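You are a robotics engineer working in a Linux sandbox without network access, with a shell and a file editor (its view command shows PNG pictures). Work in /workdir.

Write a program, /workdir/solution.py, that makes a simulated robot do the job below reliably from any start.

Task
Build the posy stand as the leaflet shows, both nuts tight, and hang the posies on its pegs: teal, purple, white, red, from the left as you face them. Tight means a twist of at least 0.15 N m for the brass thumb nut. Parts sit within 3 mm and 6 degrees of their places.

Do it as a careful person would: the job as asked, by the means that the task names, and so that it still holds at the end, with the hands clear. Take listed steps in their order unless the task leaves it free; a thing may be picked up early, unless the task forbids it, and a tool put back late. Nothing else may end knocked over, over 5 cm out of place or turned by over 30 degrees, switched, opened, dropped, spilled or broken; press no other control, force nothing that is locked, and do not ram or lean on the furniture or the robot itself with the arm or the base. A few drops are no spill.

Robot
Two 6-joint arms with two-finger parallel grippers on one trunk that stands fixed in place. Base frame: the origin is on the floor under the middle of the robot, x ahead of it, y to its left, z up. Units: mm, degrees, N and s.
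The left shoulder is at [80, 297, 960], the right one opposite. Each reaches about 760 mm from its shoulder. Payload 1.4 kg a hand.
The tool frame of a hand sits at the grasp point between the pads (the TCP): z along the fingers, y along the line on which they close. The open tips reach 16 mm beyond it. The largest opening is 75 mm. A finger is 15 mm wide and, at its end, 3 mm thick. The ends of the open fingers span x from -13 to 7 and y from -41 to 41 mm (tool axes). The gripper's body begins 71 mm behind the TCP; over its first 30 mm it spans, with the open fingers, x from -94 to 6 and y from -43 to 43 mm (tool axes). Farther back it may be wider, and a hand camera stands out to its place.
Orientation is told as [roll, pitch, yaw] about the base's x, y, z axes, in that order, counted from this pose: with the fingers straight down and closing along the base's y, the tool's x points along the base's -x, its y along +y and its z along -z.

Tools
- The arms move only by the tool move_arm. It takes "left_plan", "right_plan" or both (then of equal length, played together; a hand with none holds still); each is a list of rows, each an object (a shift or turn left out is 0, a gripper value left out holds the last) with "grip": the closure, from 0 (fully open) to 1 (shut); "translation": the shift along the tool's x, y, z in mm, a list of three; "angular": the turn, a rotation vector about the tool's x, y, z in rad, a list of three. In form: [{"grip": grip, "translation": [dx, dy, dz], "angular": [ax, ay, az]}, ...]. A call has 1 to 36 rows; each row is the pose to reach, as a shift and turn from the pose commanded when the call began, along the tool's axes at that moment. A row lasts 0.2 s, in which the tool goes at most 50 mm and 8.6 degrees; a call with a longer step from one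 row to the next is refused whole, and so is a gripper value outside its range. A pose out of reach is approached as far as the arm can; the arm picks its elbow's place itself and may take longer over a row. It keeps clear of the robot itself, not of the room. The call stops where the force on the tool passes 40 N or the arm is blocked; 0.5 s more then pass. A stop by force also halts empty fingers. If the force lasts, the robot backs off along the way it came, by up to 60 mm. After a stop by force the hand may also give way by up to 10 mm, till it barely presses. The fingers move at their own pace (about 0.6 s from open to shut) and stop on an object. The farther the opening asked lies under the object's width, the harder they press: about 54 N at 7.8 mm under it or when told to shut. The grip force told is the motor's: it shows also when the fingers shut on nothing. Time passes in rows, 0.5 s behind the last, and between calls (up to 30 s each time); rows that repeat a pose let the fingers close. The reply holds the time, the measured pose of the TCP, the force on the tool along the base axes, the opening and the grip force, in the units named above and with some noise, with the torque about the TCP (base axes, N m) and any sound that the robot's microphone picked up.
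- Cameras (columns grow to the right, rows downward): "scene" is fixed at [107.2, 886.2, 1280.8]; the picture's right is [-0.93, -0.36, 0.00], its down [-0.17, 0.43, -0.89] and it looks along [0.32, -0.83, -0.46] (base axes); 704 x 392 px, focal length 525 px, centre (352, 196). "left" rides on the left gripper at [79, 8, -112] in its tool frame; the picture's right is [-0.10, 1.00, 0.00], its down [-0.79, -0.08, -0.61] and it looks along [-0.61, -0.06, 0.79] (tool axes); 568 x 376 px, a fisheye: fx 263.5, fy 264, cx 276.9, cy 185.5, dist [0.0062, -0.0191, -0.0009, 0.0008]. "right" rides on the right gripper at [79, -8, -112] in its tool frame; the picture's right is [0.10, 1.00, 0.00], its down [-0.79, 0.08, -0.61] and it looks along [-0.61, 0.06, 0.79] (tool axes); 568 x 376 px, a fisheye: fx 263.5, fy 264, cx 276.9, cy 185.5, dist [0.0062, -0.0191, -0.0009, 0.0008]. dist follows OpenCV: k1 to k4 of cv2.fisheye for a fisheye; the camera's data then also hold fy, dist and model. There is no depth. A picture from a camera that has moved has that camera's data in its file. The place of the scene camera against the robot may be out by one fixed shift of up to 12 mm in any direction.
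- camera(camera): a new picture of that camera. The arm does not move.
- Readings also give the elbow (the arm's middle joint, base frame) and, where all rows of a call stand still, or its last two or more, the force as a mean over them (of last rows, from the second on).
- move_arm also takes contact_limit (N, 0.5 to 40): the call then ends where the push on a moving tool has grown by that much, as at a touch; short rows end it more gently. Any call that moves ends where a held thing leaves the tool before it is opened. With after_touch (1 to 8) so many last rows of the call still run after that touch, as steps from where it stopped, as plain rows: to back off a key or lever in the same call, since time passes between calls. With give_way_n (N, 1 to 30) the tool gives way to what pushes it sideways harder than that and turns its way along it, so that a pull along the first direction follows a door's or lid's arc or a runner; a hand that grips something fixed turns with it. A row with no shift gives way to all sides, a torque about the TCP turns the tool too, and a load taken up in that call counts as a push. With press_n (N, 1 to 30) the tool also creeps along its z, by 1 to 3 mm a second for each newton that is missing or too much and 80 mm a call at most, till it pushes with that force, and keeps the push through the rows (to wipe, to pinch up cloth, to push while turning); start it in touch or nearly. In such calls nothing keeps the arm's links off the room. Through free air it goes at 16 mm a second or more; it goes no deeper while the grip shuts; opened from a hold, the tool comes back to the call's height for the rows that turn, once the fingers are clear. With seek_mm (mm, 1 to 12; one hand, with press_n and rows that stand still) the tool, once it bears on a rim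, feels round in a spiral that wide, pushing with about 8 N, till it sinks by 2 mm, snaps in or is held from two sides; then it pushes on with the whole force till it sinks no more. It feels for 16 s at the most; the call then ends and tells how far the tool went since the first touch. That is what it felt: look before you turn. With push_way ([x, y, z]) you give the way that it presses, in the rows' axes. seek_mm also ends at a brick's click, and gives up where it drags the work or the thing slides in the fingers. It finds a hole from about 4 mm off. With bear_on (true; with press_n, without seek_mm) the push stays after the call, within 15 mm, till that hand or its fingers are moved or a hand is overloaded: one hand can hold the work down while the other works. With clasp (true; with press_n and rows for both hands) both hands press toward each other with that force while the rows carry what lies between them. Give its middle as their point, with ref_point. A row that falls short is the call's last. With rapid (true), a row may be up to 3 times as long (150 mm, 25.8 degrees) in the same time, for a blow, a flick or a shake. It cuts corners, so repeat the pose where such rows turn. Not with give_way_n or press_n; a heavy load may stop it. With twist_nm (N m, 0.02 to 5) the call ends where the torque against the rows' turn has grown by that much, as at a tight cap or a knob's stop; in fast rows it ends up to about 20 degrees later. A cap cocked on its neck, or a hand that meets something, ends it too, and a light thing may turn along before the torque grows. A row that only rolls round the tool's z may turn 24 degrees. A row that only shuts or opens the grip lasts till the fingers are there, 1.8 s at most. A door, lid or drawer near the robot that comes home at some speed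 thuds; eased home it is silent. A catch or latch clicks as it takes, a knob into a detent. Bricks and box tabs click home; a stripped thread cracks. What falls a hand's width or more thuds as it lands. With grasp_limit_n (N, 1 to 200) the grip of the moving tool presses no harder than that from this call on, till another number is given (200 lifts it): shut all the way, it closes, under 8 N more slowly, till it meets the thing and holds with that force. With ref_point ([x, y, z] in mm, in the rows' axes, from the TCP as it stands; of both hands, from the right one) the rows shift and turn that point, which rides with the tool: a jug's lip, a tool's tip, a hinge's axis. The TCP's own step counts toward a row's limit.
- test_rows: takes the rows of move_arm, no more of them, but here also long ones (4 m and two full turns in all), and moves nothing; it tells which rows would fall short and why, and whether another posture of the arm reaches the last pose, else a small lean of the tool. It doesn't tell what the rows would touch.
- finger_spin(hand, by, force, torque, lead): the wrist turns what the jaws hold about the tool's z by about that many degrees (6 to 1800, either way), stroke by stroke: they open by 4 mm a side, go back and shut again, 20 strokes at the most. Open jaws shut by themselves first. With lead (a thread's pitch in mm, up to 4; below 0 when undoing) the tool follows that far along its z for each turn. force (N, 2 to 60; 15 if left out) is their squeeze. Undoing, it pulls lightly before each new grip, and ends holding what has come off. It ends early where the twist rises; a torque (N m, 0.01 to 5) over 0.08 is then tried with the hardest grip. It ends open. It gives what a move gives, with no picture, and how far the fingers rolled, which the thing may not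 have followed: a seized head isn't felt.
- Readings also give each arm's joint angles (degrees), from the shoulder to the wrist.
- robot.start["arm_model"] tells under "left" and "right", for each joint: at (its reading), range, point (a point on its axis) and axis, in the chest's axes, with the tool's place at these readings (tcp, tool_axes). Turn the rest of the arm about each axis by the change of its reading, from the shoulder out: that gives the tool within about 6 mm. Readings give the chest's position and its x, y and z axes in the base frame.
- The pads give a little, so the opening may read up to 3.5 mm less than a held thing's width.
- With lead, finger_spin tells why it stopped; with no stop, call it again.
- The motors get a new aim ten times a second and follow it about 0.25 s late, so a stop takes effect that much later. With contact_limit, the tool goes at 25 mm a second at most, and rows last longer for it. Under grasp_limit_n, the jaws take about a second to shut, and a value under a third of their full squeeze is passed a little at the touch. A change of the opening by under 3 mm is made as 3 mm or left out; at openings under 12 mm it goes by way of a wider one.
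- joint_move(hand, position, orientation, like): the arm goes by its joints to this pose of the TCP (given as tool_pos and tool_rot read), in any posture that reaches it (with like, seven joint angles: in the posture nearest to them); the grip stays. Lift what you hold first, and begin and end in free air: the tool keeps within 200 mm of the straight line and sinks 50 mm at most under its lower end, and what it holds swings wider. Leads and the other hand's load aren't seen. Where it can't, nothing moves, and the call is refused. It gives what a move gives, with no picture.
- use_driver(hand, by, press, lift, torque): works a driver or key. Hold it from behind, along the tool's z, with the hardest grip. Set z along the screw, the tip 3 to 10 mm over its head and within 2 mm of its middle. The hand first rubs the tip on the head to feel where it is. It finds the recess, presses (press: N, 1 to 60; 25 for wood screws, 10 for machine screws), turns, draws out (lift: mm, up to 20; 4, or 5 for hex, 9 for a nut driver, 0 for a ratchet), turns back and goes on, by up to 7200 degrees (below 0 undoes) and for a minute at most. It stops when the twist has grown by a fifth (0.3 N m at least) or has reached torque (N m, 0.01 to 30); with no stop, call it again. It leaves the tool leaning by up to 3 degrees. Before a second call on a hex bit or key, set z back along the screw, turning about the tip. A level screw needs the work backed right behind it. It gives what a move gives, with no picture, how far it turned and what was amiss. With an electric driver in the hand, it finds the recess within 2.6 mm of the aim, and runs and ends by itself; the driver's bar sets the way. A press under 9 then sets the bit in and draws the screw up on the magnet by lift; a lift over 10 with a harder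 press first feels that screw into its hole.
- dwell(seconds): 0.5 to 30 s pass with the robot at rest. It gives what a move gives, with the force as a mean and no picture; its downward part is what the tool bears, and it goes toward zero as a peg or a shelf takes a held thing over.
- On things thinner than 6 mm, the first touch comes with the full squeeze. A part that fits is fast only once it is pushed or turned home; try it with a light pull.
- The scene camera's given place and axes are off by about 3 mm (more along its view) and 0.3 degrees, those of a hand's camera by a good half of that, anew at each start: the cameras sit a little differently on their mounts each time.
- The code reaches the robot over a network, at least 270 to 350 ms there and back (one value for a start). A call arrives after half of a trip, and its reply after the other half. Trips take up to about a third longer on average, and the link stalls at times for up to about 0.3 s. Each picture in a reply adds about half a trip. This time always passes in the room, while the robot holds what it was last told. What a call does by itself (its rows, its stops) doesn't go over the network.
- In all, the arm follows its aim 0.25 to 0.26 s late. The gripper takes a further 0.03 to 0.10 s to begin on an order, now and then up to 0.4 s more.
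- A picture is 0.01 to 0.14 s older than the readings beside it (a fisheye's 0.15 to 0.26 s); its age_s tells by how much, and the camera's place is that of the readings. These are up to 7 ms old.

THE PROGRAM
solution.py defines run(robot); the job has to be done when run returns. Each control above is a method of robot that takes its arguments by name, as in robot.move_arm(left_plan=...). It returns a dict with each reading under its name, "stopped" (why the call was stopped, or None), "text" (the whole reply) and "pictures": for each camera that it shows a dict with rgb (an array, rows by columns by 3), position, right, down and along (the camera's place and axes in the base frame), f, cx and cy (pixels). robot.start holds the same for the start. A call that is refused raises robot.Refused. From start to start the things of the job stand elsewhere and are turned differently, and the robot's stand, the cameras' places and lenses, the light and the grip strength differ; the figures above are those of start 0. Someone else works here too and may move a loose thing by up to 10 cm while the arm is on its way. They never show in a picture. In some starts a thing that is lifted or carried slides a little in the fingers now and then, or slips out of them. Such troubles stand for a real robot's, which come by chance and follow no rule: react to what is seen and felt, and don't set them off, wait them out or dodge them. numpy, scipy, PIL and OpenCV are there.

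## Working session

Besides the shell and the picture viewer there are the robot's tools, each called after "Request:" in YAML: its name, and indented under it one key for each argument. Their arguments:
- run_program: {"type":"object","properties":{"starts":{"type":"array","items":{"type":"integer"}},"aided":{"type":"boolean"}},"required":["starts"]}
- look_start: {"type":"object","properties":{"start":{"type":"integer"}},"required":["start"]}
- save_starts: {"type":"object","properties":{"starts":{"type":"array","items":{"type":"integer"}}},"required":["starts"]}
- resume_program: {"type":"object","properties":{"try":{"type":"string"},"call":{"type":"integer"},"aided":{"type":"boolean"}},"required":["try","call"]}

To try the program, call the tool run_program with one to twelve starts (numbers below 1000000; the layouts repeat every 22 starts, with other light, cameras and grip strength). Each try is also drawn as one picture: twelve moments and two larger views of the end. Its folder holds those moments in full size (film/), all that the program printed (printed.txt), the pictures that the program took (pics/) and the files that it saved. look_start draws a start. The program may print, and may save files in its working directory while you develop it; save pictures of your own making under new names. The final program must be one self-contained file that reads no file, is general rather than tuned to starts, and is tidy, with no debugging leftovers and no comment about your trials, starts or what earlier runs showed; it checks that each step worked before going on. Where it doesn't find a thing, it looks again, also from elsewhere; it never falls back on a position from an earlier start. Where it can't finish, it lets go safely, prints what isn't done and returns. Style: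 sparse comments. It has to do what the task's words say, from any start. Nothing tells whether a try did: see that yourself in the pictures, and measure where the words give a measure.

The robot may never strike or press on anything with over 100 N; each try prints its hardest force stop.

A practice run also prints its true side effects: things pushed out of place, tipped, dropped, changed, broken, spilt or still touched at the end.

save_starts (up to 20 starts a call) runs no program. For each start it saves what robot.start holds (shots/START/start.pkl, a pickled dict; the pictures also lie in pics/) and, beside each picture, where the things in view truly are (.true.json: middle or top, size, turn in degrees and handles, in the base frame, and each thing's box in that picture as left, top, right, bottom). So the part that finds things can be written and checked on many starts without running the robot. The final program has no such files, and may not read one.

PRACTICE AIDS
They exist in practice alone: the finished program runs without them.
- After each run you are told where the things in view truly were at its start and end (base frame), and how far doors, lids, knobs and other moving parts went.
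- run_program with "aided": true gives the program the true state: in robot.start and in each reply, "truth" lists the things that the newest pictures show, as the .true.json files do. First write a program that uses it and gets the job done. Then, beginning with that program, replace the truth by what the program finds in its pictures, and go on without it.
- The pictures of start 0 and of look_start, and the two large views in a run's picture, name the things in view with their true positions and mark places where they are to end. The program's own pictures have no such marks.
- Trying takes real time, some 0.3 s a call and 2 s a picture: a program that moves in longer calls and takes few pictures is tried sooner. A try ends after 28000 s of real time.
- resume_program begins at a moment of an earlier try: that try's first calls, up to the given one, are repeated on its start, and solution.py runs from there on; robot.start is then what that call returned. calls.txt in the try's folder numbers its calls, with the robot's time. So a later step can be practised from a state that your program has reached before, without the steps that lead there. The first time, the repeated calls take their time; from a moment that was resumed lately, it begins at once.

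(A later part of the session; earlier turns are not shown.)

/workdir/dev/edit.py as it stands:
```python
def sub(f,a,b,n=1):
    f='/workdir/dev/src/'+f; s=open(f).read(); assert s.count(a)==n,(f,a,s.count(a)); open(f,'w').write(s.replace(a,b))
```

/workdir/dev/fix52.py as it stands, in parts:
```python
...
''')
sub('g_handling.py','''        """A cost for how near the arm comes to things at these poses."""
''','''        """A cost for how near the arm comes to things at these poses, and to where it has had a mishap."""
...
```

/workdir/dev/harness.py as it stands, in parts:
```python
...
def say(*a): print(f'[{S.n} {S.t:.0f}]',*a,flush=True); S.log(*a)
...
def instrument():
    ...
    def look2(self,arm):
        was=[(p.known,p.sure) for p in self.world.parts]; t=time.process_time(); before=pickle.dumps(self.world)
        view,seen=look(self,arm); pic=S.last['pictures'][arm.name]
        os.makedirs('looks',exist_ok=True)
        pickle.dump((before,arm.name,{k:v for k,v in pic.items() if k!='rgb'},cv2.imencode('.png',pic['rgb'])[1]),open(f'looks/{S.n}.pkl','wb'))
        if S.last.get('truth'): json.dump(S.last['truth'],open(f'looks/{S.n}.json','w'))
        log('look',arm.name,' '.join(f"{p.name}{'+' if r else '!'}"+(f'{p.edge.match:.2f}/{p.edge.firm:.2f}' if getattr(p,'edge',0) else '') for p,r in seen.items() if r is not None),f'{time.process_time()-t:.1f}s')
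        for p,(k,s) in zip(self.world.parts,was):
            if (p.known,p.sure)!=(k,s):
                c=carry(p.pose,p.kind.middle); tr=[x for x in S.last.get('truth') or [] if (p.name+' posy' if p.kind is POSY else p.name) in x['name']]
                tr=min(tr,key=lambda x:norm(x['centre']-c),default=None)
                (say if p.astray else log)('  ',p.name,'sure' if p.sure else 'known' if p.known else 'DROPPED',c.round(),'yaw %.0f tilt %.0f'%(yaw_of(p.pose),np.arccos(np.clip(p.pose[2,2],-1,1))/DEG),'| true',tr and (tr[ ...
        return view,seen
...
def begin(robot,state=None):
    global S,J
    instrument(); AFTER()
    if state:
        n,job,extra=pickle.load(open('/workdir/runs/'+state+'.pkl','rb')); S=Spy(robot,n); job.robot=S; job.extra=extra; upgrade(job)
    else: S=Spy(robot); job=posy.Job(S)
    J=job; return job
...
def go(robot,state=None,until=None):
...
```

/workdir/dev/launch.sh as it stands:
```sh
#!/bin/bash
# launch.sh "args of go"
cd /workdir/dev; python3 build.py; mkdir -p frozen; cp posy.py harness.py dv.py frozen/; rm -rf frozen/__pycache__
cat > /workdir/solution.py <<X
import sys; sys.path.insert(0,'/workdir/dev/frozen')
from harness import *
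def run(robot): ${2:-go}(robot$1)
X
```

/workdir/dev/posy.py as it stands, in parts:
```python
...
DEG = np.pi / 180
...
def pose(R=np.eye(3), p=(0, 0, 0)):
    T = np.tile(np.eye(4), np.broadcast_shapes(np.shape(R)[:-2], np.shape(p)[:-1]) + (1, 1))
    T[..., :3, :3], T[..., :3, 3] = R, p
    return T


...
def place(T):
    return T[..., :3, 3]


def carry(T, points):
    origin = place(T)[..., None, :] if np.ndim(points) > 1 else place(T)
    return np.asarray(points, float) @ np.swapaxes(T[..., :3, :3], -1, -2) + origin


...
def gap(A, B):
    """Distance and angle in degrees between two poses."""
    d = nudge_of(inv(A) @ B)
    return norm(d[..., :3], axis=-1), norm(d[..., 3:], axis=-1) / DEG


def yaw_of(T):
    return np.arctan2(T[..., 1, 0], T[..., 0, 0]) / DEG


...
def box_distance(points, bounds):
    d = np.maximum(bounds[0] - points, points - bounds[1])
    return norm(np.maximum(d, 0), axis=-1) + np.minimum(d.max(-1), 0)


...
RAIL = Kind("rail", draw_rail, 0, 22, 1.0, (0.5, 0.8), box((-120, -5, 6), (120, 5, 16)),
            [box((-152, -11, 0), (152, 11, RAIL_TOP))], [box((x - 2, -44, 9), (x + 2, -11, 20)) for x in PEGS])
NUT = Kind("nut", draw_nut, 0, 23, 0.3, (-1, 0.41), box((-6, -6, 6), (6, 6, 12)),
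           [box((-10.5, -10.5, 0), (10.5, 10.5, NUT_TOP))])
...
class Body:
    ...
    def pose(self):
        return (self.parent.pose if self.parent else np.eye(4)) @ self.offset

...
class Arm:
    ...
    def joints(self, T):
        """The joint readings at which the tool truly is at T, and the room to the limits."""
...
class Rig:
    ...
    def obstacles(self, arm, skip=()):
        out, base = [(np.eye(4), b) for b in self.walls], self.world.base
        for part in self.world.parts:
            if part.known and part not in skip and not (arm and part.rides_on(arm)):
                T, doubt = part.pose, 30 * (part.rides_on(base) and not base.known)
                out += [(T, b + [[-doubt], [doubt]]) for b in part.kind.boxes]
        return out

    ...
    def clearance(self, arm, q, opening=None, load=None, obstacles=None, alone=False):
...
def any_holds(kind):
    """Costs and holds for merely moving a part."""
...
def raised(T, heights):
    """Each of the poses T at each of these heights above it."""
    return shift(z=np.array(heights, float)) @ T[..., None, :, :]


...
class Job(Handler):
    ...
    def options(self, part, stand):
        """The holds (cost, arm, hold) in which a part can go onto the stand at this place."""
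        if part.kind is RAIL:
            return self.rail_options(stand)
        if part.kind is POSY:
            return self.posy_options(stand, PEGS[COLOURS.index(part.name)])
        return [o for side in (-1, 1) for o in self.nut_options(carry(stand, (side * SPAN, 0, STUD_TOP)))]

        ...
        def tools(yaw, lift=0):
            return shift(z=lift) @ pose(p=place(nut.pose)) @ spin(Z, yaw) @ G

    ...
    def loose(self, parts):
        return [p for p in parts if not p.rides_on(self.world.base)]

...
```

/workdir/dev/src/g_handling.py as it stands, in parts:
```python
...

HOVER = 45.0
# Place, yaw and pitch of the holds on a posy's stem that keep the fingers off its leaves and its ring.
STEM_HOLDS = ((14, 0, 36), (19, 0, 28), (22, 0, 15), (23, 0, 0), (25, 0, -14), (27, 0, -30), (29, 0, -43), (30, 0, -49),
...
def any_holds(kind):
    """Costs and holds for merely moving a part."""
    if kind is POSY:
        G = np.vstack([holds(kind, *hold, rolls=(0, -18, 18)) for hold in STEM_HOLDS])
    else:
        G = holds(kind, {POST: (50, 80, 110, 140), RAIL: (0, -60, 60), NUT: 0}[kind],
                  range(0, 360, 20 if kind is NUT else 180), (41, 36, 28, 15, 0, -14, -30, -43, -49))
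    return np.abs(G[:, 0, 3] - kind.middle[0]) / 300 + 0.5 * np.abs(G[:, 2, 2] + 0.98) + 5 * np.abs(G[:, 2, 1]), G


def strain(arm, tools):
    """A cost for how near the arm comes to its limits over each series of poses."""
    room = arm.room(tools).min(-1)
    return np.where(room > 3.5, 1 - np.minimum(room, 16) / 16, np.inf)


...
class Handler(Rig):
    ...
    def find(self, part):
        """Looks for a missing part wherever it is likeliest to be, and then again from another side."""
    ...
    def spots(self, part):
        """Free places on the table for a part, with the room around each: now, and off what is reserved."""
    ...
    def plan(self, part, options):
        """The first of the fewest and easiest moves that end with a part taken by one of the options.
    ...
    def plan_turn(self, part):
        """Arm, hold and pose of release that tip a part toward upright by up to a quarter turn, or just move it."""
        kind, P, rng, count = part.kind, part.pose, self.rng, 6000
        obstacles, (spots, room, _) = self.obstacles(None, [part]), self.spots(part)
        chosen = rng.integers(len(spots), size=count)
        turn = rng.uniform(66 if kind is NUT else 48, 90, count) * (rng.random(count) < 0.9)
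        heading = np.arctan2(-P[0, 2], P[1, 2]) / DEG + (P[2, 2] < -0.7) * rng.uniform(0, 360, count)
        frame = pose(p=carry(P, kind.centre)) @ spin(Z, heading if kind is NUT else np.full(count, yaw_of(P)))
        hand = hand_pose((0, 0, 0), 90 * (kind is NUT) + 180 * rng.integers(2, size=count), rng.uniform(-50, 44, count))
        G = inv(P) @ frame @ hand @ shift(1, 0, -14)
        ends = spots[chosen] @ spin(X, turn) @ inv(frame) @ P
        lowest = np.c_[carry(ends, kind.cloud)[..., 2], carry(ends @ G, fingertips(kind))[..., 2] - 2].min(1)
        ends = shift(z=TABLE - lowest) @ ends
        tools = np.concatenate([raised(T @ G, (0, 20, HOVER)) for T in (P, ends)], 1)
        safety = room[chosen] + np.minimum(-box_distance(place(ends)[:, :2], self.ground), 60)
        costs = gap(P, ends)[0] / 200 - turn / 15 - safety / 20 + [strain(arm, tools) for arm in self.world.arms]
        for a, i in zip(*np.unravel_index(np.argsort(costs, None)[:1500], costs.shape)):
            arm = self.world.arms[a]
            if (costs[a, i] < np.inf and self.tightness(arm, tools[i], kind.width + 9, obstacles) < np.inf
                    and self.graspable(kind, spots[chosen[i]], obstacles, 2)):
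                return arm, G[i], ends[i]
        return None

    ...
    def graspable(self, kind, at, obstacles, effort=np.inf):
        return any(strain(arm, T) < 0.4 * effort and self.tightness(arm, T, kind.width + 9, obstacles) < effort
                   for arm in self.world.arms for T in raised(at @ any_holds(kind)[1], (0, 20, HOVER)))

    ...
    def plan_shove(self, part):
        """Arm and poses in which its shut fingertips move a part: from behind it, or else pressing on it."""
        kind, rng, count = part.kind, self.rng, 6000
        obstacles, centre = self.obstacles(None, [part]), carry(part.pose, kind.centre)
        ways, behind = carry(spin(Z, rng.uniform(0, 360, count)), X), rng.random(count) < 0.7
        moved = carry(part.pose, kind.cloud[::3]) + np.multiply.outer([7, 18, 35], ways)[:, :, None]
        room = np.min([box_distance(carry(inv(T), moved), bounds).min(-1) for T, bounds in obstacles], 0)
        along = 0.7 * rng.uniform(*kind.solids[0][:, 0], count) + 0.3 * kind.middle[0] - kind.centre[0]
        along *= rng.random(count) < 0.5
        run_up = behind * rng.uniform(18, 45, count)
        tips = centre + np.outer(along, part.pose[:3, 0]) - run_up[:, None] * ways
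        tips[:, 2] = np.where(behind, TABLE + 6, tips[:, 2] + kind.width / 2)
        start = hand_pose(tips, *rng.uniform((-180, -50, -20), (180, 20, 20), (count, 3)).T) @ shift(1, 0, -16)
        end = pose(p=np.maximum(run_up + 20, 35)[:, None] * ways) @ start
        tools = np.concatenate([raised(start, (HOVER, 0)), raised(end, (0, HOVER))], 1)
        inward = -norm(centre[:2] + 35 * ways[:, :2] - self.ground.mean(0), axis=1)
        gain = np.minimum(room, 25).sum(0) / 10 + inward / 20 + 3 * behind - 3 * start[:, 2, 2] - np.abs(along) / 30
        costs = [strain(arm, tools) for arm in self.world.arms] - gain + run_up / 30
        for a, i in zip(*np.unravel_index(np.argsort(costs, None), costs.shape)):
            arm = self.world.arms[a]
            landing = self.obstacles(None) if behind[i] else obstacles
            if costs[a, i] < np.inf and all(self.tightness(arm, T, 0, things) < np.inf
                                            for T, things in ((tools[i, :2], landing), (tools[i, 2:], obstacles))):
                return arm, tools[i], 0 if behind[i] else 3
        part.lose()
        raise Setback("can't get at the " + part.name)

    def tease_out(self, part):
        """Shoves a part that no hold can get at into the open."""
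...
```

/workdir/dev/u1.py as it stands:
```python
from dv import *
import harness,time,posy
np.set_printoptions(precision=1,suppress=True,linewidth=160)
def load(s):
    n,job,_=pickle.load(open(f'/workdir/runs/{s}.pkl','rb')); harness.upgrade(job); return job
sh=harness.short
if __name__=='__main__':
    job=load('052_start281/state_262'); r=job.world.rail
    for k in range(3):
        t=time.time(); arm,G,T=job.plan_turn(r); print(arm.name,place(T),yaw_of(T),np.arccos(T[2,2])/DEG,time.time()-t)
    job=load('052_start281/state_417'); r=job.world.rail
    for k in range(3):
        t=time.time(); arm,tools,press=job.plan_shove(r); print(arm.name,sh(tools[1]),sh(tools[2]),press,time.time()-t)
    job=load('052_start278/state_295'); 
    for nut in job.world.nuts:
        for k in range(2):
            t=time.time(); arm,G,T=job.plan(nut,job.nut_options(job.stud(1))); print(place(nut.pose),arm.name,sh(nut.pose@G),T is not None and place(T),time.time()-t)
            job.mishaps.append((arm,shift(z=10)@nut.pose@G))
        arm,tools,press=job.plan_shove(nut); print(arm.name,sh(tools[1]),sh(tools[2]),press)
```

```bash
cd /workdir/dev && export OMP_NUM_THREADS=1 OPENBLAS_NUM_THREADS=1 && python3 - <<'E'
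from edit import sub
sub('g_handling.py','''        safety = room[chosen] + np.minimum(-box_distance(place(ends)[:, :2], self.ground), 60)
        costs = gap(P, ends)[0] / 200 - turn / 15 - safety / 20 + [strain(arm, tools) for arm in self.world.arms]
''','''        leeway = room[chosen] + np.minimum(-box_distance(place(ends)[:, :2], self.ground), 60)
        gain = turn / 15 + leeway / (20 if kind is NUT else 60) - gap(P, ends)[0] / 200
        costs = [strain(arm, tools) for arm in self.world.arms] - gain
''')
sub('g_handling.py','spots[chosen[i]], obstacles, 2)','spots[chosen[i]], obstacles, 1.3)')
E
python3 build.py; cat > u2.py <<'E'
from u1 import *
job=load('052_start281/state_262'); r=job.world.rail
for p in job.world.parts: print(p.name,carry(p.pose,p.kind.middle),round(yaw_of(p.pose)))
P,room,_=job.spots(r); print(len(P),np.histogram(P[:,0,3],range(200,750,50)))
for k in range(3):
    t=time.time(); arm,G,T=job.plan_turn(r); print(arm.name,place(T),yaw_of(T),np.arccos(T[2,2])/DEG,time.time()-t)
E
python3 u2.py
```

```text
base [446.2  96.6 753.1] -73
rail [337.5 132.2 750.5] -92
post [406.8 225.8 853.8] 18
post [486.5 -33.3 854. ] -46
teal [ 490.2 -257.1  750.5] 4
purple [ 304.7 -242.9  750.9] 2
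white [ 283.3 -122.5  751.2] 6
red [ 509.8 -179.   750.9] 2
nut [355.6  27.2 746.9] 7
nut [531.  146.3 746.9] 124
800 (array([  0,  15,  11,   0,  57,  63,  70, 139, 290, 146]), array([200, 250, 300, 350, 400, 450, 500, 550, 600, 650, 700]))
left [579.  308.7 750.2] -11.24652878304229 22.155707858830496 6.01551079750061
left [608.9 164.7 750.2] -46.11806410115068 20.99905304198493 5.606873512268066
left [579.6 277.7 749.8] -46.74967854069873 21.749066927068895 4.382621765136719
```

```bash
cd /workdir/dev && export OMP_NUM_THREADS=1 OPENBLAS_NUM_THREADS=1 && python3 - <<'E'
from edit import sub
sub('g_handling.py','RAIL: (0, -60, 60), NUT: 0}','RAIL: (0, -60, 60, -120, 120), NUT: 0}')
sub('g_handling.py','''    return np.abs(G[:, 0, 3] - kind.middle[0]) / 300 + 0.5 * np.abs(G[:, 2, 2] + 0.98) + 5 * np.abs(G[:, 2, 1]), G
''','''    lever = np.abs(G[:, 0, 3] - kind.middle[0])
    return lever / 300 + 1.5 * (lever > 90) + 0.5 * np.abs(G[:, 2, 2] + 0.98) + 5 * np.abs(G[:, 2, 1]), G
''')
E
python3 build.py; cat > u2.py <<'E'
from u1 import *
job=load('052_start281/state_417'); r=job.world.rail
print(job.graspable(RAIL,r.pose,job.obstacles(None,[r])))
t=time.time(); arm,G,T=job.plan(r,job.options(r,job.world.base.pose)); print(arm.name,place(G),sh(r.pose@G),T is not None and (place(T),yaw_of(T)),time.time()-t)
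E
python3 u2.py; cat >> harness.py <<'E'

def shove(robot,state,until=None):
    """dev only: shove every loose nut once before going on"""
    ns=posy.Job.next_step; done=[]
    def next_step(job):
        if not done:
            done.append(1)
            for p in job.loose(job.world.nuts)+job.loose(job.world.posies)[:1]:
                for k in range(2):
                    job.find(p); a=carry(p.pose,p.kind.centre); job.tease_out(p); job.find(p); say('SHOVED',p.name,a.round(),carry(p.pose,p.kind.centre).round())
        return ns(job)
    posy.Job.next_step=next_step
    go(robot,state,until)
E
./launch.sh ",'052_start281/state_417','start_nut'"
```

```text
FalseTraceback (most recent call last):
  File "/workdir/dev/u2.py", line 4, in <module>
    t=time.time(); arm,G,T=job.plan(r,job.options(r,job.world.base.pose)); print(arm.name,place(G),sh(r.pose@G),T is not None and (place(T),yaw_of(T)),time.time()-t)
                           ~~~~~~~~^^^^^^^^^^^^^^^^^^^^^^^^^^^^^^^^^^^^^^
  File "/workdir/dev/posy.py", line 1479, in plan
    raise Setback("can't get a good hold on the " + part.name)
posy.Setback: can't get a good hold on the rail
```

```bash
cd /workdir/dev && export OMP_NUM_THREADS=1 OPENBLAS_NUM_THREADS=1 && cat > u2.py <<'E'
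from u1 import *
job=load('052_start281/state_417'); r=job.world.rail
print(job.ground,job.walls,place(r.pose),yaw_of(r.pose))
obs=job.obstacles(None,[r])
for arm in job.world.arms:
    for G in any_holds(RAIL)[1]:
        T=raised(r.pose@G,(0,20,HOVER)); room=arm.room(T).min()
        if room>-3:
            q,_=arm.joints(T); c=[(round(job.clearance(arm,q,31,None,[o],True).min()),o[1].tolist()) for o in obs]
            print(arm.name,sh(T[0]),round(room,1),min(c))
E
python3 u2.py
```

```text
[[ 255.6 -284.7]
 [ 732.   424.2]] [array([[-300., -700.,    0.],
       [ 158.,  700.,  893.]]), array([[-300., -700.,    0.],
       [ 125.,  700., 1300.]]), array([[ 802. , -278.3,  800. ],
       [1200. , 1200. , 1020. ]])] [665.2  86.3 740.3] -105.40065205289487
right [630.3 -39.3 758.6  -1.6 -49.1  75.8] 3.2 (-8, [[6.0, -6.0, -6.0], [40.0, 6.0, 6.0]])
```

```bash
cd /workdir/dev && export OMP_NUM_THREADS=1 OPENBLAS_NUM_THREADS=1 && python3 - <<'E'
from edit import sub
sub('g_handling.py','''        along = 0.7 * rng.uniform(*kind.solids[0][:, 0], count) + 0.3 * kind.middle[0] - kind.centre[0]
        along *= rng.random(count) < 0.5
        run_up = behind * rng.uniform(18, 45, count)
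''','''        along = rng.uniform(*kind.solids[0][:, 0] + (9, -9), count) - kind.centre[0]
        along *= rng.random(count) < 0.7
        run_up = behind * rng.uniform(18, 55, count)
''')
sub('g_handling.py','''        gain = np.minimum(room, 25).sum(0) / 10 + inward / 20 + 3 * behind - 3 * start[:, 2, 2] - np.abs(along) / 30
''','''        gain = (np.minimum(room, 25).sum(0) / 10 + inward / 20 + 5 * behind - 3 * start[:, 2, 2]
                - 3 * np.abs(along) / kind.length)
''')
E
python3 build.py; cat > u2.py <<'E'
from u1 import *
job=load('052_start281/state_417'); r=job.world.rail
for k in range(5):
    t=time.time(); arm,tools,press=job.plan_shove(r); print(arm.name,sh(tools[1]),sh(tools[2]),press,time.time()-t)
E
python3 u2.py
```

```text
left [701.7 105.9 755.3  14.  -49.5 -39.8] [649.4 147.4 755.3  14.  -49.5 -39.8] 0 4.909819841384888
left [639.2 108.8 755.3  14.8 -49.3 -51.1] [668.   79.  755.3  14.8 -49.3 -51.1] 0 4.449161767959595
left [631.8 142.3 756.7 -15.9 -42.2  -0.7] [663.1  75.2 756.7 -15.9 -42.2  -0.7] 0 4.365921497344971
left [648.3 136.7 756.8   4.1 -44.  -19.6] [657.7  73.7 756.8   4.1 -44.  -19.6] 0 4.393184185028076
right [662.7 -47.7 755.9   2.7 -48.4  20.3] [596.8 -54.1 755.9   2.7 -48.4  20.3] 0 4.157081365585327
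```

```bash
cd /workdir/dev && export OMP_NUM_THREADS=1 OPENBLAS_NUM_THREADS=1 && python3 - <<'E'
from edit import sub
sub('g_handling.py','''        inward = -norm(centre[:2] + 35 * ways[:, :2] - self.ground.mean(0), axis=1)
        gain = (np.minimum(room, 25).sum(0) / 10 + inward / 20 + 5 * behind - 3 * start[:, 2, 2]
''','''        inward = ways[:, :2] @ (EASY_REACH - centre[:2])
        gain = (np.minimum(room, 25).sum(0) / 10 + inward / 60 + 4 * behind - 3 * start[:, 2, 2]
''')
sub('g_handling.py','''HOVER = 45.0
''','''HOVER, EASY_REACH = 45.0, np.array([380, 40])
''')
E
python3 build.py; python3 u2.py; ./launch.sh ",'052_start281/state_417','start_nut'"
```

```text
left [701.7 105.9 755.3  14.  -49.5 -39.8] [649.4 147.4 755.3  14.  -49.5 -39.8] 0 4.10419774055481
left [654.4  92.4 772.6 -15.5 -44.5  -9.3] [620.   98.9 772.6 -15.5 -44.5  -9.3] 3 4.110669851303101
left [655.   92.9 772.9  -7.4 -44.3 -23.2] [625.3  74.4 772.9  -7.4 -44.3 -23.2] 3 3.9330127239227295
left [736.8 215.8 755.2 -16.7 -49.3  16.2] [665.5 205.5 755.2 -16.7 -49.3  16.2] 0 3.9262020587921143
right [662.7 -47.7 755.9   2.7 -48.4  20.3] [596.8 -54.1 755.9   2.7 -48.4  20.3] 0 3.9352633953094482
```

Request:
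resume_program:
  try: "052_start281"
  call: 417
  aided: true

```text
start 281: the program ran to its end; ended at 1609 s after 93 calls; force stops 0; side effects: none; picture: runs/053_start281/film.png
truly, at the start (base frame, mm): stand base middle [667.0, 61.0, 753.0], turned 86.0 degrees; square post middle [578.0, 270.0, 751.0], turned -86.0 degrees; square post middle [620.0, 362.0, 751.0], turned -98.0 degrees; peg rail middle [540.0, 32.0, 751.0], turned -94.0 degrees; teal posy middle [546.0, -245.0, 751.0], turned -86.0 degrees; purple posy middle [360.0, -237.0, 751.0], turned -87.0 degrees; white posy middle [336.0, -115.0, 751.0], turned -83.0 degrees; red posy middle [564.0, -168.0, 751.0], turned -87.0 degrees; brass thumb nut middle [404.0, 175.0, 747.0], turned -145.0 degrees; brass thumb nut middle [363.0, 31.0, 747.0], turned 77.0 degrees; red berry cluster middle [572.0, 517.0, 766.0], turned 169.0 degrees
truly, at the end (base frame, mm): stand base middle [451.0, 102.0, 753.0], turned -71.0 degrees; square post middle [408.0, 230.0, 860.0], turned 107.0 degrees; square post middle [494.0, -25.0, 860.0], turned 109.0 degrees; peg rail middle [435.0, 96.0, 952.0], turned -72.0 degrees; teal posy middle [546.0, -245.0, 751.0], turned -86.0 degrees; purple posy middle [360.0, -237.0, 751.0], turned -87.0 degrees; white posy middle [336.0, -115.0, 751.0], turned -83.0 degrees; red posy middle [564.0, -168.0, 751.0], turned -87.0 degrees; brass thumb nut middle [534.0, 154.0, 747.0], turned -18.0 degrees; brass thumb nut middle [363.0, 31.0, 747.0], turned 76.0 degrees
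[433 1385]    rail known [633. 103. 751.] yaw -104 tilt 1 | true ([622.0, 118.0, 751.0], -102.0, 0)
[440 1412]    rail sure [634. 102. 751.] yaw -104 tilt 0 | true ([622.0, 118.0, 751.0], -102.0, 0)
[510 1608] END cpu 30
```

```bash
cd /workdir/dev && ./launch.sh ",'052_start278/state_295','tighten'"
```

```text
(no output)
```

Request:
resume_program:
  try: "052_start278"
  call: 295
  aided: true

```text
start 278: the program ran to its end; ended at 1059 s after 53 calls; force stops 0; side effects: none; picture: runs/054_start278/film.png
truly, at the start (base frame, mm): stand base middle [544.0, 55.0, 753.0], turned 104.0 degrees; square post middle [511.0, 256.0, 751.0], turned -88.0 degrees; square post middle [552.0, 358.0, 751.0], turned -76.0 degrees; peg rail middle [381.0, 26.0, 751.0], turned -76.0 degrees; teal posy middle [496.0, -247.0, 751.0], turned -80.0 degrees; purple posy middle [241.0, -280.0, 751.0], turned -92.0 degrees; white posy middle [282.0, -190.0, 751.0], turned -87.0 degrees; red posy middle [454.0, -170.0, 751.0], turned -90.0 degrees; brass thumb nut middle [205.0, 136.0, 747.0], turned -51.0 degrees; brass thumb nut middle [208.0, -66.0, 747.0], turned -57.0 degrees
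truly, at the end (base frame, mm): stand base middle [445.0, 83.0, 753.0], turned -88.0 degrees; square post middle [440.0, 218.0, 861.0], turned 1.0 degrees; square post middle [451.0, -52.0, 860.0], turned 3.0 degrees; peg rail middle [428.0, 83.0, 952.0], turned -88.0 degrees; teal posy middle [496.0, -247.0, 751.0], turned -80.0 degrees; purple posy middle [241.0, -280.0, 751.0], turned -92.0 degrees; white posy middle [282.0, -190.0, 751.0], turned -87.0 degrees; red posy middle [454.0, -170.0, 751.0], turned -90.0 degrees; brass thumb nut middle [205.0, 136.0, 747.0], turned -51.0 degrees; brass thumb nut middle [451.0, -52.0, 976.0], turned 158.0 degrees; posy stand leaflet middle [784.0, 136.0, 873.0], turned -88.0 degrees
[348 1058] END cpu 21
```

```bash
cd /workdir/dev && ./launch.sh ",'052_start278/state_295','start_nut'" shove
```

```text
(no output)
```

Request:
resume_program:
  try: "052_start278"
  call: 295
  aided: true

```text
start 278: the program ran to its end; ended at 1364 s after 155 calls; force stops 0; side effects: none; picture: runs/055_start278/film.png
truly, at the start (base frame, mm): stand base middle [544.0, 55.0, 753.0], turned 104.0 degrees; square post middle [511.0, 256.0, 751.0], turned -88.0 degrees; square post middle [552.0, 358.0, 751.0], turned -76.0 degrees; peg rail middle [381.0, 26.0, 751.0], turned -76.0 degrees; teal posy middle [496.0, -247.0, 751.0], turned -80.0 degrees; purple posy middle [241.0, -280.0, 751.0], turned -92.0 degrees; white posy middle [282.0, -190.0, 751.0], turned -87.0 degrees; red posy middle [454.0, -170.0, 751.0], turned -90.0 degrees; brass thumb nut middle [205.0, 136.0, 747.0], turned -51.0 degrees; brass thumb nut middle [208.0, -66.0, 747.0], turned -57.0 degrees
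truly, at the end (base frame, mm): stand base middle [445.0, 83.0, 753.0], turned -88.0 degrees; square post middle [440.0, 218.0, 860.0], turned 1.0 degrees; square post middle [451.0, -52.0, 860.0], turned 3.0 degrees; peg rail middle [429.0, 83.0, 952.0], turned -88.0 degrees; teal posy middle [472.0, -211.0, 751.0], turned -23.0 degrees; purple posy middle [241.0, -280.0, 751.0], turned -92.0 degrees; white posy middle [282.0, -190.0, 751.0], turned -87.0 degrees; red posy middle [449.0, -155.0, 751.0], turned -66.0 degrees; brass thumb nut middle [223.0, 72.0, 747.0], turned -58.0 degrees; brass thumb nut middle [211.0, 2.0, 747.0], turned -33.0 degrees; red berry cluster middle [472.0, 517.0, 766.0], turned 169.0 degrees; teal succulent middle [550.0, 517.0, 765.0], turned -117.0 degrees; posy stand leaflet middle [784.0, 136.0, 873.0], turned -88.0 degrees; drilled board middle [550.0, 555.0, 749.0], turned -90.0 degrees; cream rose middle [550.0, 593.0, 766.0], turned -154.0 degrees
[314 958]    nut known [197. -29. 733.] yaw 0 tilt 160 | true ([201.0, -32.0, 747.0], -43.0, 0)
[320 973]    nut sure [197. -37. 747.] yaw 14 tilt 3 | true ([201.0, -32.0, 747.0], -43.0, 0)
[320 973] SHOVED nut [205. -71. 749.] [197. -37. 749.]
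[333 1034]    nut known [210.   1. 735.] yaw -0 tilt 7 | true ([211.0, 2.0, 747.0], -33.0, 0)
[336 1045]    nut sure [208.  -3. 747.] yaw 2 tilt 1 | true ([211.0, 2.0, 747.0], -33.0, 0)
[336 1045] SHOVED nut [197. -37. 749.] [208.  -3. 749.]
[349 1096]    nut known [206.  98. 739.] yaw 1 tilt 173 | true ([208.0, 104.0, 747.0], -56.0, 0)
[359 1133]    nut sure [205. 100. 747.] yaw -3 tilt 2 | true ([208.0, 104.0, 747.0], -56.0, 0)
[359 1133] SHOVED nut [203. 131. 749.] [205. 100. 749.]
[369 1166]    nut known [215.  65. 738.] yaw -0 tilt 6 | true ([223.0, 72.0, 747.0], -58.0, 0)
[372 1174]    nut sure [219.  67. 747.] yaw 1 tilt 4 | true ([223.0, 72.0, 747.0], -58.0, 0)
[372 1174] SHOVED nut [205. 100. 749.] [220.  67. 749.]
[383 1212]    teal known [ 452. -260.  750.] yaw 41 tilt 4 | true ([485.0, -227.0, 751.0], -50.0, 90)
[386 1220]    teal sure [ 451. -260.  751.] yaw 41 tilt 1 | true ([485.0, -227.0, 751.0], -50.0, 90)
[386 1220] SHOVED teal [ 516. -249.  751.] [ 501. -217.  751.]
[444 1351]    teal known [ 407. -179.  758.] yaw 24 tilt 6 | true ([472.0, -211.0, 751.0], -23.0, 90)
[450 1363]    teal sure [ 408. -179.  751.] yaw 25 tilt 1 | true ([472.0, -211.0, 751.0], -23.0, 90)
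[450 1363] SHOVED teal [ 501. -217.  751.] [ 468. -151.  751.]
[450 1363] END cpu 86
```

```bash
cd /workdir/dev && sed -i "s/(say if p.astray else log)('  ',p.name/log('  ',p.name/" harness.py && sed -i "s/^    instrument(); AFTER()/    instrument(); AFTER(); posy.print=lambda *a:None/" harness.py && ./launch.sh
```

```text
(no output)
```

Request:
run_program:
  starts: [286,287,289,290,292,293,294,295,296,297,298,299]
  aided: true

```text
start 286: the program ran to its end; ended at 2310 s after 729 calls; force stops 0; side effects: none; picture: runs/056_start286/film.png
truly, at the start (base frame, mm): stand base middle [591.0, 94.0, 753.0], turned -112.0 degrees; square post middle [564.0, 312.0, 751.0], turned -92.0 degrees; square post middle [567.0, 411.0, 751.0], turned -85.0 degrees; peg rail middle [374.0, 285.0, 751.0], turned 84.0 degrees; teal posy middle [512.0, -221.0, 751.0], turned -103.0 degrees; purple posy middle [355.0, -191.0, 751.0], turned -90.0 degrees; white posy middle [301.0, -83.0, 751.0], turned -87.0 degrees; red posy middle [593.0, -115.0, 751.0], turned -93.0 degrees; brass thumb nut middle [248.0, 217.0, 747.0], turned 11.0 degrees; brass thumb nut middle [333.0, 9.0, 747.0], turned -55.0 degrees; red berry cluster middle [522.0, 567.0, 766.0], turned 169.0 degrees
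truly, at the end (base frame, mm): stand base middle [445.0, 87.0, 753.0], turned -87.0 degrees; square post middle [451.0, -48.0, 860.0], turned -89.0 degrees; square post middle [439.0, 222.0, 861.0], turned -90.0 degrees; peg rail middle [428.0, 86.0, 952.0], turned -87.0 degrees; teal posy middle [415.0, 176.0, 893.0], turned -89.0 degrees; purple posy middle [427.0, 116.0, 892.0], turned -85.0 degrees; white posy middle [420.0, 56.0, 894.0], turned -88.0 degrees; red posy middle [426.0, -4.0, 893.0], turned -91.0 degrees; brass thumb nut middle [439.0, 222.0, 970.0], turned 77.0 degrees; brass thumb nut middle [451.0, -48.0, 970.0], turned -127.0 degrees; red berry cluster middle [522.0, 567.0, 766.0], turned 169.0 degrees; cream rose middle [522.0, 643.0, 766.0], turned 132.0 degrees; teal succulent middle [600.0, 567.0, 765.0], turned -117.0 degrees
[728 2305] DONE
[729 2310] END cpu 169

start 287: the program ran to its end; ended at 2118 s after 679 calls; force stops 0; side effects: none; picture: runs/056_start287/film.png
truly, at the start (base frame, mm): stand base middle [490.0, -48.0, 753.0], turned -78.0 degrees; square post middle [444.0, 153.0, 751.0], turned -86.0 degrees; square post middle [541.0, 263.0, 751.0], turned -70.0 degrees; peg rail middle [315.0, -35.0, 751.0], turned -88.0 degrees; teal posy middle [469.0, -340.0, 751.0], turned -86.0 degrees; purple posy middle [292.0, -374.0, 751.0], turned -100.0 degrees; white posy middle [288.0, -268.0, 751.0], turned -86.0 degrees; red posy middle [508.0, -263.0, 751.0], turned -83.0 degrees; brass thumb nut middle [252.0, -126.0, 747.0], turned -176.0 degrees; brass thumb nut middle [184.0, -80.0, 747.0], turned -174.0 degrees
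truly, at the end (base frame, mm): stand base middle [424.0, 51.0, 753.0], turned -86.0 degrees; square post middle [434.0, -84.0, 860.0], turned -178.0 degrees; square post middle [414.0, 185.0, 860.0], turned -178.0 degrees; peg rail middle [407.0, 50.0, 952.0], turned -86.0 degrees; teal posy middle [397.0, 140.0, 892.0], turned -87.0 degrees; purple posy middle [396.0, 80.0, 893.0], turned -87.0 degrees; white posy middle [399.0, 20.0, 894.0], turned -86.0 degrees; red posy middle [404.0, -40.0, 894.0], turned -81.0 degrees; brass thumb nut middle [434.0, -84.0, 970.0], turned 62.0 degrees; brass thumb nut middle [414.0, 185.0, 970.0], turned 131.0 degrees; red berry cluster middle [472.0, 417.0, 766.0], turned 169.0 degrees; cream rose middle [472.0, 493.0, 766.0], turned 132.0 degrees; teal succulent middle [550.0, 417.0, 765.0], turned -117.0 degrees; cream rose middle [550.0, 493.0, 766.0], turned -154.0 degrees; drilled board middle [550.0, 455.0, 749.0], turned -90.0 degrees
[330 1038] SETBACK in pick : the right arm fell short
[678 2112] DONE
[679 2118] END cpu 160

start 289: the program ran to its end; ended at 2362 s after 769 calls; force stops 0; side effects: none; picture: runs/056_start289/film.png
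truly, at the start (base frame, mm): stand base middle [579.0, 31.0, 753.0], turned -91.0 degrees; square post middle [650.0, 271.0, 751.0], turned -91.0 degrees; square post middle [498.0, 315.0, 751.0], turned -91.0 degrees; peg rail middle [477.0, 76.0, 751.0], turned -91.0 degrees; teal posy middle [544.0, -246.0, 751.0], turned -95.0 degrees; purple posy middle [375.0, -269.0, 751.0], turned -95.0 degrees; white posy middle [344.0, -112.0, 751.0], turned -94.0 degrees; red posy middle [554.0, -170.0, 751.0], turned -90.0 degrees; brass thumb nut middle [372.0, -39.0, 747.0], turned -100.0 degrees; brass thumb nut middle [315.0, -22.0, 747.0], turned 75.0 degrees
truly, at the end (base frame, mm): stand base middle [446.0, 74.0, 753.0], turned -89.0 degrees; square post middle [444.0, 208.0, 860.0], turned -92.0 degrees; square post middle [447.0, -61.0, 860.0], turned -92.0 degrees; peg rail middle [429.0, 74.0, 952.0], turned -89.0 degrees; teal posy middle [417.0, 164.0, 894.0], turned -89.0 degrees; purple posy middle [422.0, 104.0, 893.0], turned -89.0 degrees; white posy middle [423.0, 44.0, 893.0], turned -90.0 degrees; red posy middle [420.0, -16.0, 894.0], turned -88.0 degrees; brass thumb nut middle [447.0, -61.0, 970.0], turned -86.0 degrees; brass thumb nut middle [444.0, 208.0, 970.0], turned 125.0 degrees; red berry cluster middle [572.0, 517.0, 766.0], turned 169.0 degrees; cream rose middle [572.0, 593.0, 766.0], turned 132.0 degrees
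[72 226] SETBACK in confirm : the post isn't where it was
[768 2355] DONE
[769 2362] END cpu 195

start 290: the program ran to its end; ended at 2184 s after 715 calls; force stops 0; side effects: none; picture: runs/056_start290/film.png
truly, at the start (base frame, mm): stand base middle [557.0, -4.0, 753.0], turned -80.0 degrees; square post middle [498.0, 206.0, 751.0], turned -94.0 degrees; square post middle [545.0, 306.0, 751.0], turned -97.0 degrees; peg rail middle [407.0, 8.0, 751.0], turned -88.0 degrees; teal posy middle [504.0, -319.0, 751.0], turned -97.0 degrees; purple posy middle [300.0, -302.0, 751.0], turned -90.0 degrees; white posy middle [284.0, -224.0, 751.0], turned -86.0 degrees; red posy middle [559.0, -227.0, 751.0], turned -76.0 degrees; brass thumb nut middle [312.0, -12.0, 747.0], turned -15.0 degrees; brass thumb nut middle [242.0, -68.0, 747.0], turned -104.0 degrees; red berry cluster middle [522.0, 467.0, 766.0], turned 169.0 degrees; cream rose middle [522.0, 543.0, 766.0], turned 132.0 degrees; teal succulent middle [600.0, 467.0, 765.0], turned -117.0 degrees; cream rose middle [600.0, 543.0, 766.0], turned -154.0 degrees; drilled board middle [600.0, 505.0, 749.0], turned -90.0 degrees
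truly, at the end (base frame, mm): stand base middle [436.0, 65.0, 753.0], turned -80.0 degrees; square post middle [459.0, -68.0, 861.0], turned -83.0 degrees; square post middle [413.0, 198.0, 860.0], turned -173.0 degrees; peg rail middle [419.0, 63.0, 952.0], turned -80.0 degrees; teal posy middle [405.0, 152.0, 891.0], turned -81.0 degrees; purple posy middle [404.0, 91.0, 894.0], turned -81.0 degrees; white posy middle [414.0, 32.0, 894.0], turned -82.0 degrees; red posy middle [424.0, -28.0, 894.0], turned -82.0 degrees; brass thumb nut middle [413.0, 198.0, 970.0], turned -26.0 degrees; brass thumb nut middle [459.0, -67.0, 970.0], turned 166.0 degrees; red berry cluster middle [522.0, 467.0, 766.0], turned 169.0 degrees; cream rose middle [522.0, 543.0, 766.0], turned 132.0 degrees; teal succulent middle [600.0, 467.0, 765.0], turned -117.0 degrees; cream rose middle [600.0, 543.0, 766.0], turned -154.0 degrees; drilled board middle [600.0, 505.0, 749.0], turned -90.0 degrees
[40 137] SETBACK in confirm : the post isn't where it was
[82 258] SETBACK in put_down : out of the left arm's reach
[714 2178] DONE
[715 2184] END cpu 171

start 292: the program ran to its end; ended at 2236 s after 744 calls; force stops 0; side effects: none; picture: runs/056_start292/film.png
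truly, at the start (base frame, mm): stand base middle [614.0, 98.0, 753.0], turned -98.0 degrees; square post middle [558.0, 304.0, 751.0], turned -87.0 degrees; square post middle [560.0, 367.0, 751.0], turned -98.0 degrees; peg rail middle [464.0, 97.0, 751.0], turned -91.0 degrees; teal posy middle [540.0, -235.0, 751.0], turned -87.0 degrees; purple posy middle [374.0, -197.0, 751.0], turned -82.0 degrees; white posy middle [380.0, -117.0, 751.0], turned -86.0 degrees; red posy middle [663.0, -139.0, 751.0], turned -63.0 degrees; brass thumb nut middle [350.0, 94.0, 747.0], turned 57.0 degrees; brass thumb nut middle [327.0, 181.0, 747.0], turned 91.0 degrees
truly, at the end (base frame, mm): stand base middle [447.0, 78.0, 753.0], turned -90.0 degrees; square post middle [446.0, -57.0, 861.0], turned -93.0 degrees; square post middle [447.0, 213.0, 861.0], turned -93.0 degrees; peg rail middle [430.0, 79.0, 952.0], turned -91.0 degrees; teal posy middle [423.0, 169.0, 893.0], turned -91.0 degrees; purple posy middle [421.0, 109.0, 893.0], turned -91.0 degrees; white posy middle [420.0, 49.0, 894.0], turned -89.0 degrees; red posy middle [419.0, -11.0, 894.0], turned -89.0 degrees; brass thumb nut middle [446.0, -57.0, 970.0], turned 72.0 degrees; brass thumb nut middle [447.0, 213.0, 970.0], turned 27.0 degrees; red berry cluster middle [572.0, 567.0, 766.0], turned 169.0 degrees
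[55 165] SETBACK in pick : the post slipped out
[743 2229] DONE
[744 2236] END cpu 154

start 293: the program ran to its end; ended at 2553 s after 833 calls; force stops 0; side effects: none; picture: runs/056_start293/film.png
truly, at the start (base frame, mm): stand base middle [648.0, 120.0, 753.0], turned 86.0 degrees; square post middle [512.0, 378.0, 751.0], turned -90.0 degrees; square post middle [686.0, 329.0, 751.0], turned -88.0 degrees; peg rail middle [405.0, 157.0, 751.0], turned -97.0 degrees; teal posy middle [493.0, -159.0, 751.0], turned -81.0 degrees; purple posy middle [301.0, -177.0, 751.0], turned -99.0 degrees; white posy middle [312.0, -58.0, 751.0], turned -103.0 degrees; red posy middle [499.0, -74.0, 751.0], turned -82.0 degrees; brass thumb nut middle [302.0, 16.0, 747.0], turned -65.0 degrees; brass thumb nut middle [237.0, 95.0, 747.0], turned 22.0 degrees
truly, at the end (base frame, mm): stand base middle [424.0, 123.0, 753.0], turned -72.0 degrees; square post middle [382.0, 251.0, 860.0], turned 106.0 degrees; square post middle [467.0, -5.0, 860.0], turned 106.0 degrees; peg rail middle [408.0, 118.0, 952.0], turned -72.0 degrees; teal posy middle [371.0, 201.0, 893.0], turned -57.0 degrees; purple posy middle [392.0, 144.0, 893.0], turned -57.0 degrees; white posy middle [413.0, 88.0, 893.0], turned -63.0 degrees; red posy middle [429.0, 30.0, 893.0], turned -72.0 degrees; brass thumb nut middle [467.0, -4.0, 970.0], turned -140.0 degrees; brass thumb nut middle [382.0, 251.0, 970.0], turned 71.0 degrees; red berry cluster middle [522.0, 617.0, 766.0], turned 169.0 degrees
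[73 227] SETBACK in pick : the post slipped out
[194 614] SETBACK in fit_rail : the rail slipped out
[762 2366] SETBACK in put_down : the left arm fell short
[832 2545] DONE
[833 2553] END cpu 196

start 294: the program ran to its end; ended at 2384 s after 781 calls; force stops 0; side effects: none; picture: runs/056_start294/film.png
truly, at the start (base frame, mm): stand base middle [523.0, 57.0, 753.0], turned 91.0 degrees; square post middle [488.0, 256.0, 751.0], turned -88.0 degrees; square post middle [586.0, 349.0, 751.0], turned -65.0 degrees; peg rail middle [422.0, 34.0, 751.0], turned 91.0 degrees; teal posy middle [527.0, -263.0, 751.0], turned -110.0 degrees; purple posy middle [338.0, -256.0, 751.0], turned -82.0 degrees; white posy middle [304.0, -157.0, 751.0], turned -94.0 degrees; red posy middle [461.0, -170.0, 751.0], turned -84.0 degrees; brass thumb nut middle [303.0, 38.0, 747.0], turned 42.0 degrees; brass thumb nut middle [327.0, -30.0, 747.0], turned 37.0 degrees
truly, at the end (base frame, mm): stand base middle [442.0, 108.0, 753.0], turned -83.0 degrees; square post middle [426.0, 242.0, 860.0], turned 94.0 degrees; square post middle [458.0, -26.0, 860.0], turned 95.0 degrees; peg rail middle [426.0, 107.0, 952.0], turned -83.0 degrees; teal posy middle [408.0, 196.0, 893.0], turned -83.0 degrees; purple posy middle [414.0, 136.0, 893.0], turned 97.0 degrees; white posy middle [418.0, 76.0, 894.0], turned -84.0 degrees; red posy middle [426.0, 17.0, 894.0], turned -84.0 degrees; brass thumb nut middle [426.0, 242.0, 970.0], turned 99.0 degrees; brass thumb nut middle [458.0, -25.0, 970.0], turned -22.0 degrees; red berry cluster middle [522.0, 517.0, 766.0], turned 169.0 degrees; teal succulent middle [600.0, 517.0, 765.0], turned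 -117.0 degrees
[57 173] SETBACK in pick : the post slipped out
[99 291] SETBACK in confirm : the post isn't where it was
[662 2029] SETBACK in pick : the purple slipped out
[780 2378] DONE
[781 2384] END cpu 175

start 295: the program ran to its end; ended at 2238 s after 735 calls; force stops 0; side effects: none; picture: runs/056_start295/film.png
truly, at the start (base frame, mm): stand base middle [515.0, 105.0, 753.0], turned -98.0 degrees; square post middle [513.0, 319.0, 751.0], turned -85.0 degrees; square post middle [432.0, 405.0, 751.0], turned -80.0 degrees; peg rail middle [327.0, 142.0, 751.0], turned -80.0 degrees; teal posy middle [461.0, -209.0, 751.0], turned -97.0 degrees; purple posy middle [247.0, -214.0, 751.0], turned -102.0 degrees; white posy middle [293.0, -116.0, 751.0], turned -89.0 degrees; red posy middle [458.0, -113.0, 751.0], turned -88.0 degrees; brass thumb nut middle [230.0, 45.0, 747.0], turned 103.0 degrees; brass thumb nut middle [211.0, -45.0, 747.0], turned -104.0 degrees
truly, at the end (base frame, mm): stand base middle [446.0, 104.0, 753.0], turned -85.0 degrees; square post middle [435.0, 238.0, 860.0], turned -88.0 degrees; square post middle [457.0, -31.0, 860.0], turned -178.0 degrees; peg rail middle [430.0, 102.0, 952.0], turned -85.0 degrees; teal posy middle [412.0, 191.0, 894.0], turned -84.0 degrees; purple posy middle [418.0, 131.0, 894.0], turned -85.0 degrees; white posy middle [433.0, 72.0, 892.0], turned -89.0 degrees; red posy middle [429.0, 12.0, 894.0], turned -86.0 degrees; brass thumb nut middle [435.0, 238.0, 970.0], turned 66.0 degrees; brass thumb nut middle [457.0, -31.0, 970.0], turned -113.0 degrees; red berry cluster middle [472.0, 567.0, 766.0], turned 169.0 degrees; teal succulent middle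 [550.0, 567.0, 765.0], turned -117.0 degrees; drilled board middle [550.0, 605.0, 749.0], turned -90.0 degrees; cream rose middle [550.0, 643.0, 766.0], turned -154.0 degrees
[372 1148] SETBACK in pick : missed the nut
[734 2232] DONE
[735 2238] END cpu 180

start 296: the program ran to its end; ended at 2012 s after 650 calls; force stops 0; side effects: none; picture: runs/056_start296/film.png
truly, at the start (base frame, mm): stand base middle [660.0, 166.0, 753.0], turned 97.0 degrees; square post middle [576.0, 365.0, 751.0], turned -94.0 degrees; square post middle [578.0, 456.0, 751.0], turned -72.0 degrees; peg rail middle [509.0, 130.0, 751.0], turned -76.0 degrees; teal posy middle [552.0, -176.0, 751.0], turned -85.0 degrees; purple posy middle [350.0, -178.0, 751.0], turned -82.0 degrees; white posy middle [339.0, -66.0, 751.0], turned -122.0 degrees; red posy middle [530.0, -95.0, 751.0], turned -86.0 degrees; brass thumb nut middle [403.0, 142.0, 747.0], turned 149.0 degrees; brass thumb nut middle [400.0, 77.0, 747.0], turned -81.0 degrees
truly, at the end (base frame, mm): stand base middle [415.0, 96.0, 753.0], turned -70.0 degrees; square post middle [370.0, 222.0, 861.0], turned 17.0 degrees; square post middle [461.0, -31.0, 860.0], turned 107.0 degrees; peg rail middle [399.0, 90.0, 952.0], turned -70.0 degrees; teal posy middle [552.0, -176.0, 751.0], turned -85.0 degrees; purple posy middle [350.0, -178.0, 751.0], turned -82.0 degrees; white posy middle [339.0, -66.0, 751.0], turned -122.0 degrees; red posy middle [530.0, -95.0, 751.0], turned -86.0 degrees; brass thumb nut middle [461.0, -31.0, 970.0], turned -71.0 degrees; brass thumb nut middle [370.0, 222.0, 970.0], turned -87.0 degrees; red berry cluster middle [572.0, 617.0, 766.0],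 turned 169.0 degrees
[55 175] SETBACK in pick : the post slipped out
[76 233] SETBACK in plant_post : the post slipped out
[619 1895] SETBACK in hang : can't get a good hold on the teal
[626 1922] SETBACK in hang : can't get a good hold on the teal
[634 1950] SETBACK in hang : can't get a good hold on the teal
[641 1977] SETBACK in hang : can't get a good hold on the teal
[649 2006] SETBACK in hang : can't get a good hold on the teal
[649 2006] FAILED dev limit ["the teal isn't on the stand", "the purple isn't on the stand", "the white isn't on the stand", "the red isn't on the stand"]
[650 2012] END cpu 169

start 297: the program ran to its end; ended at 2250 s after 725 calls; force stops 0; side effects: none; picture: runs/056_start297/film.png
truly, at the start (base frame, mm): stand base middle [531.0, 146.0, 753.0], turned -85.0 degrees; square post middle [598.0, 364.0, 751.0], turned -84.0 degrees; square post middle [566.0, 452.0, 751.0], turned -74.0 degrees; peg rail middle [394.0, 133.0, 751.0], turned -102.0 degrees; teal posy middle [507.0, -148.0, 751.0], turned -79.0 degrees; purple posy middle [335.0, -146.0, 751.0], turned -93.0 degrees; white posy middle [338.0, -70.0, 751.0], turned -88.0 degrees; red posy middle [504.0, -70.0, 751.0], turned -90.0 degrees; brass thumb nut middle [296.0, 72.0, 747.0], turned 119.0 degrees; brass thumb nut middle [285.0, 21.0, 747.0], turned -109.0 degrees
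truly, at the end (base frame, mm): stand base middle [477.0, 135.0, 753.0], turned -85.0 degrees; square post middle [466.0, 270.0, 860.0], turned -88.0 degrees; square post middle [489.0, 1.0, 860.0], turned -177.0 degrees; peg rail middle [460.0, 135.0, 952.0], turned -85.0 degrees; teal posy middle [446.0, 224.0, 893.0], turned -85.0 degrees; purple posy middle [461.0, 165.0, 891.0], turned -85.0 degrees; white posy middle [452.0, 104.0, 894.0], turned -84.0 degrees; red posy middle [468.0, 45.0, 892.0], turned -88.0 degrees; brass thumb nut middle [466.0, 270.0, 970.0], turned 28.0 degrees; brass thumb nut middle [489.0, 1.0, 970.0], turned -119.0 degrees; red berry cluster middle [522.0, 617.0, 766.0], turned 169.0 degrees; cream rose middle [522.0, 693.0, 766.0], turned 132.0 degrees
[655 2040] SETBACK in put_down : the white slipped out
[724 2243] DONE
[725 2250] END cpu 165

start 298: the program ran to its end; ended at 2332 s after 751 calls; force stops 0; side effects: none; picture: runs/056_start298/film.png
truly, at the start (base frame, mm): stand base middle [470.0, 95.0, 753.0], turned -99.0 degrees; square post middle [528.0, 312.0, 751.0], turned -93.0 degrees; square post middle [517.0, 411.0, 751.0], turned -71.0 degrees; peg rail middle [317.0, 127.0, 751.0], turned -82.0 degrees; teal posy middle [479.0, -207.0, 751.0], turned -105.0 degrees; purple posy middle [242.0, -205.0, 751.0], turned -74.0 degrees; white posy middle [299.0, -81.0, 751.0], turned -93.0 degrees; red posy middle [458.0, -115.0, 751.0], turned -92.0 degrees; brass thumb nut middle [236.0, 8.0, 747.0], turned -171.0 degrees; brass thumb nut middle [191.0, 56.0, 747.0], turned 111.0 degrees
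truly, at the end (base frame, mm): stand base middle [435.0, 96.0, 753.0], turned -86.0 degrees; square post middle [426.0, 230.0, 861.0], turned -89.0 degrees; square post middle [443.0, -39.0, 861.0], turned -89.0 degrees; peg rail middle [418.0, 95.0, 952.0], turned -87.0 degrees; teal posy middle [409.0, 185.0, 892.0], turned -88.0 degrees; purple posy middle [405.0, 124.0, 894.0], turned -89.0 degrees; white posy middle [409.0, 65.0, 894.0], turned -87.0 degrees; red posy middle [412.0, 5.0, 894.0], turned -87.0 degrees; brass thumb nut middle [443.0, -39.0, 970.0], turned 98.0 degrees; brass thumb nut middle [426.0, 230.0, 970.0], turned 110.0 degrees; teal succulent middle [550.0, 567.0, 765.0], turned -117.0 degrees; drilled board middle [550.0, 605.0, 749.0], turned -90.0 degrees
[92 275] SETBACK in confirm : the post isn't where it was
[601 1875] SETBACK in put_down : the teal slipped out
[750 2325] DONE
[751 2332] END cpu 206

start 299: the program ran to its end; ended at 2291 s after 748 calls; force stops 0; side effects: none; picture: runs/056_start299/film.png
truly, at the start (base frame, mm): stand base middle [578.0, 161.0, 753.0], turned -108.0 degrees; square post middle [563.0, 356.0, 751.0], turned -90.0 degrees; square post middle [533.0, 423.0, 751.0], turned -83.0 degrees; peg rail middle [386.0, 203.0, 751.0], turned -94.0 degrees; teal posy middle [511.0, -165.0, 751.0], turned -103.0 degrees; purple posy middle [304.0, -146.0, 751.0], turned -84.0 degrees; white posy middle [294.0, -32.0, 751.0], turned -105.0 degrees; red posy middle [526.0, -73.0, 751.0], turned -93.0 degrees; brass thumb nut middle [312.0, 308.0, 747.0], turned 10.0 degrees; brass thumb nut middle [266.0, 97.0, 747.0], turned 161.0 degrees
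truly, at the end (base frame, mm): stand base middle [462.0, 131.0, 753.0], turned -87.0 degrees; square post middle [454.0, 265.0, 861.0], turned -89.0 degrees; square post middle [469.0, -4.0, 861.0], turned -89.0 degrees; peg rail middle [444.0, 130.0, 952.0], turned -87.0 degrees; teal posy middle [436.0, 220.0, 892.0], turned -86.0 degrees; purple posy middle [432.0, 159.0, 894.0], turned -86.0 degrees; white posy middle [439.0, 99.0, 893.0], turned -79.0 degrees; red posy middle [439.0, 40.0, 894.0], turned -88.0 degrees; brass thumb nut middle [454.0, 265.0, 970.0], turned 37.0 degrees; brass thumb nut middle [469.0, -3.0, 970.0], turned -163.0 degrees; red berry cluster middle [522.0, 617.0, 766.0], turned 169.0 degrees
[102 308] SETBACK in pick : the post slipped out
[124 376] SETBACK in confirm : the post isn't where it was
[747 2285] DONE
[748 2291] END cpu 193
```

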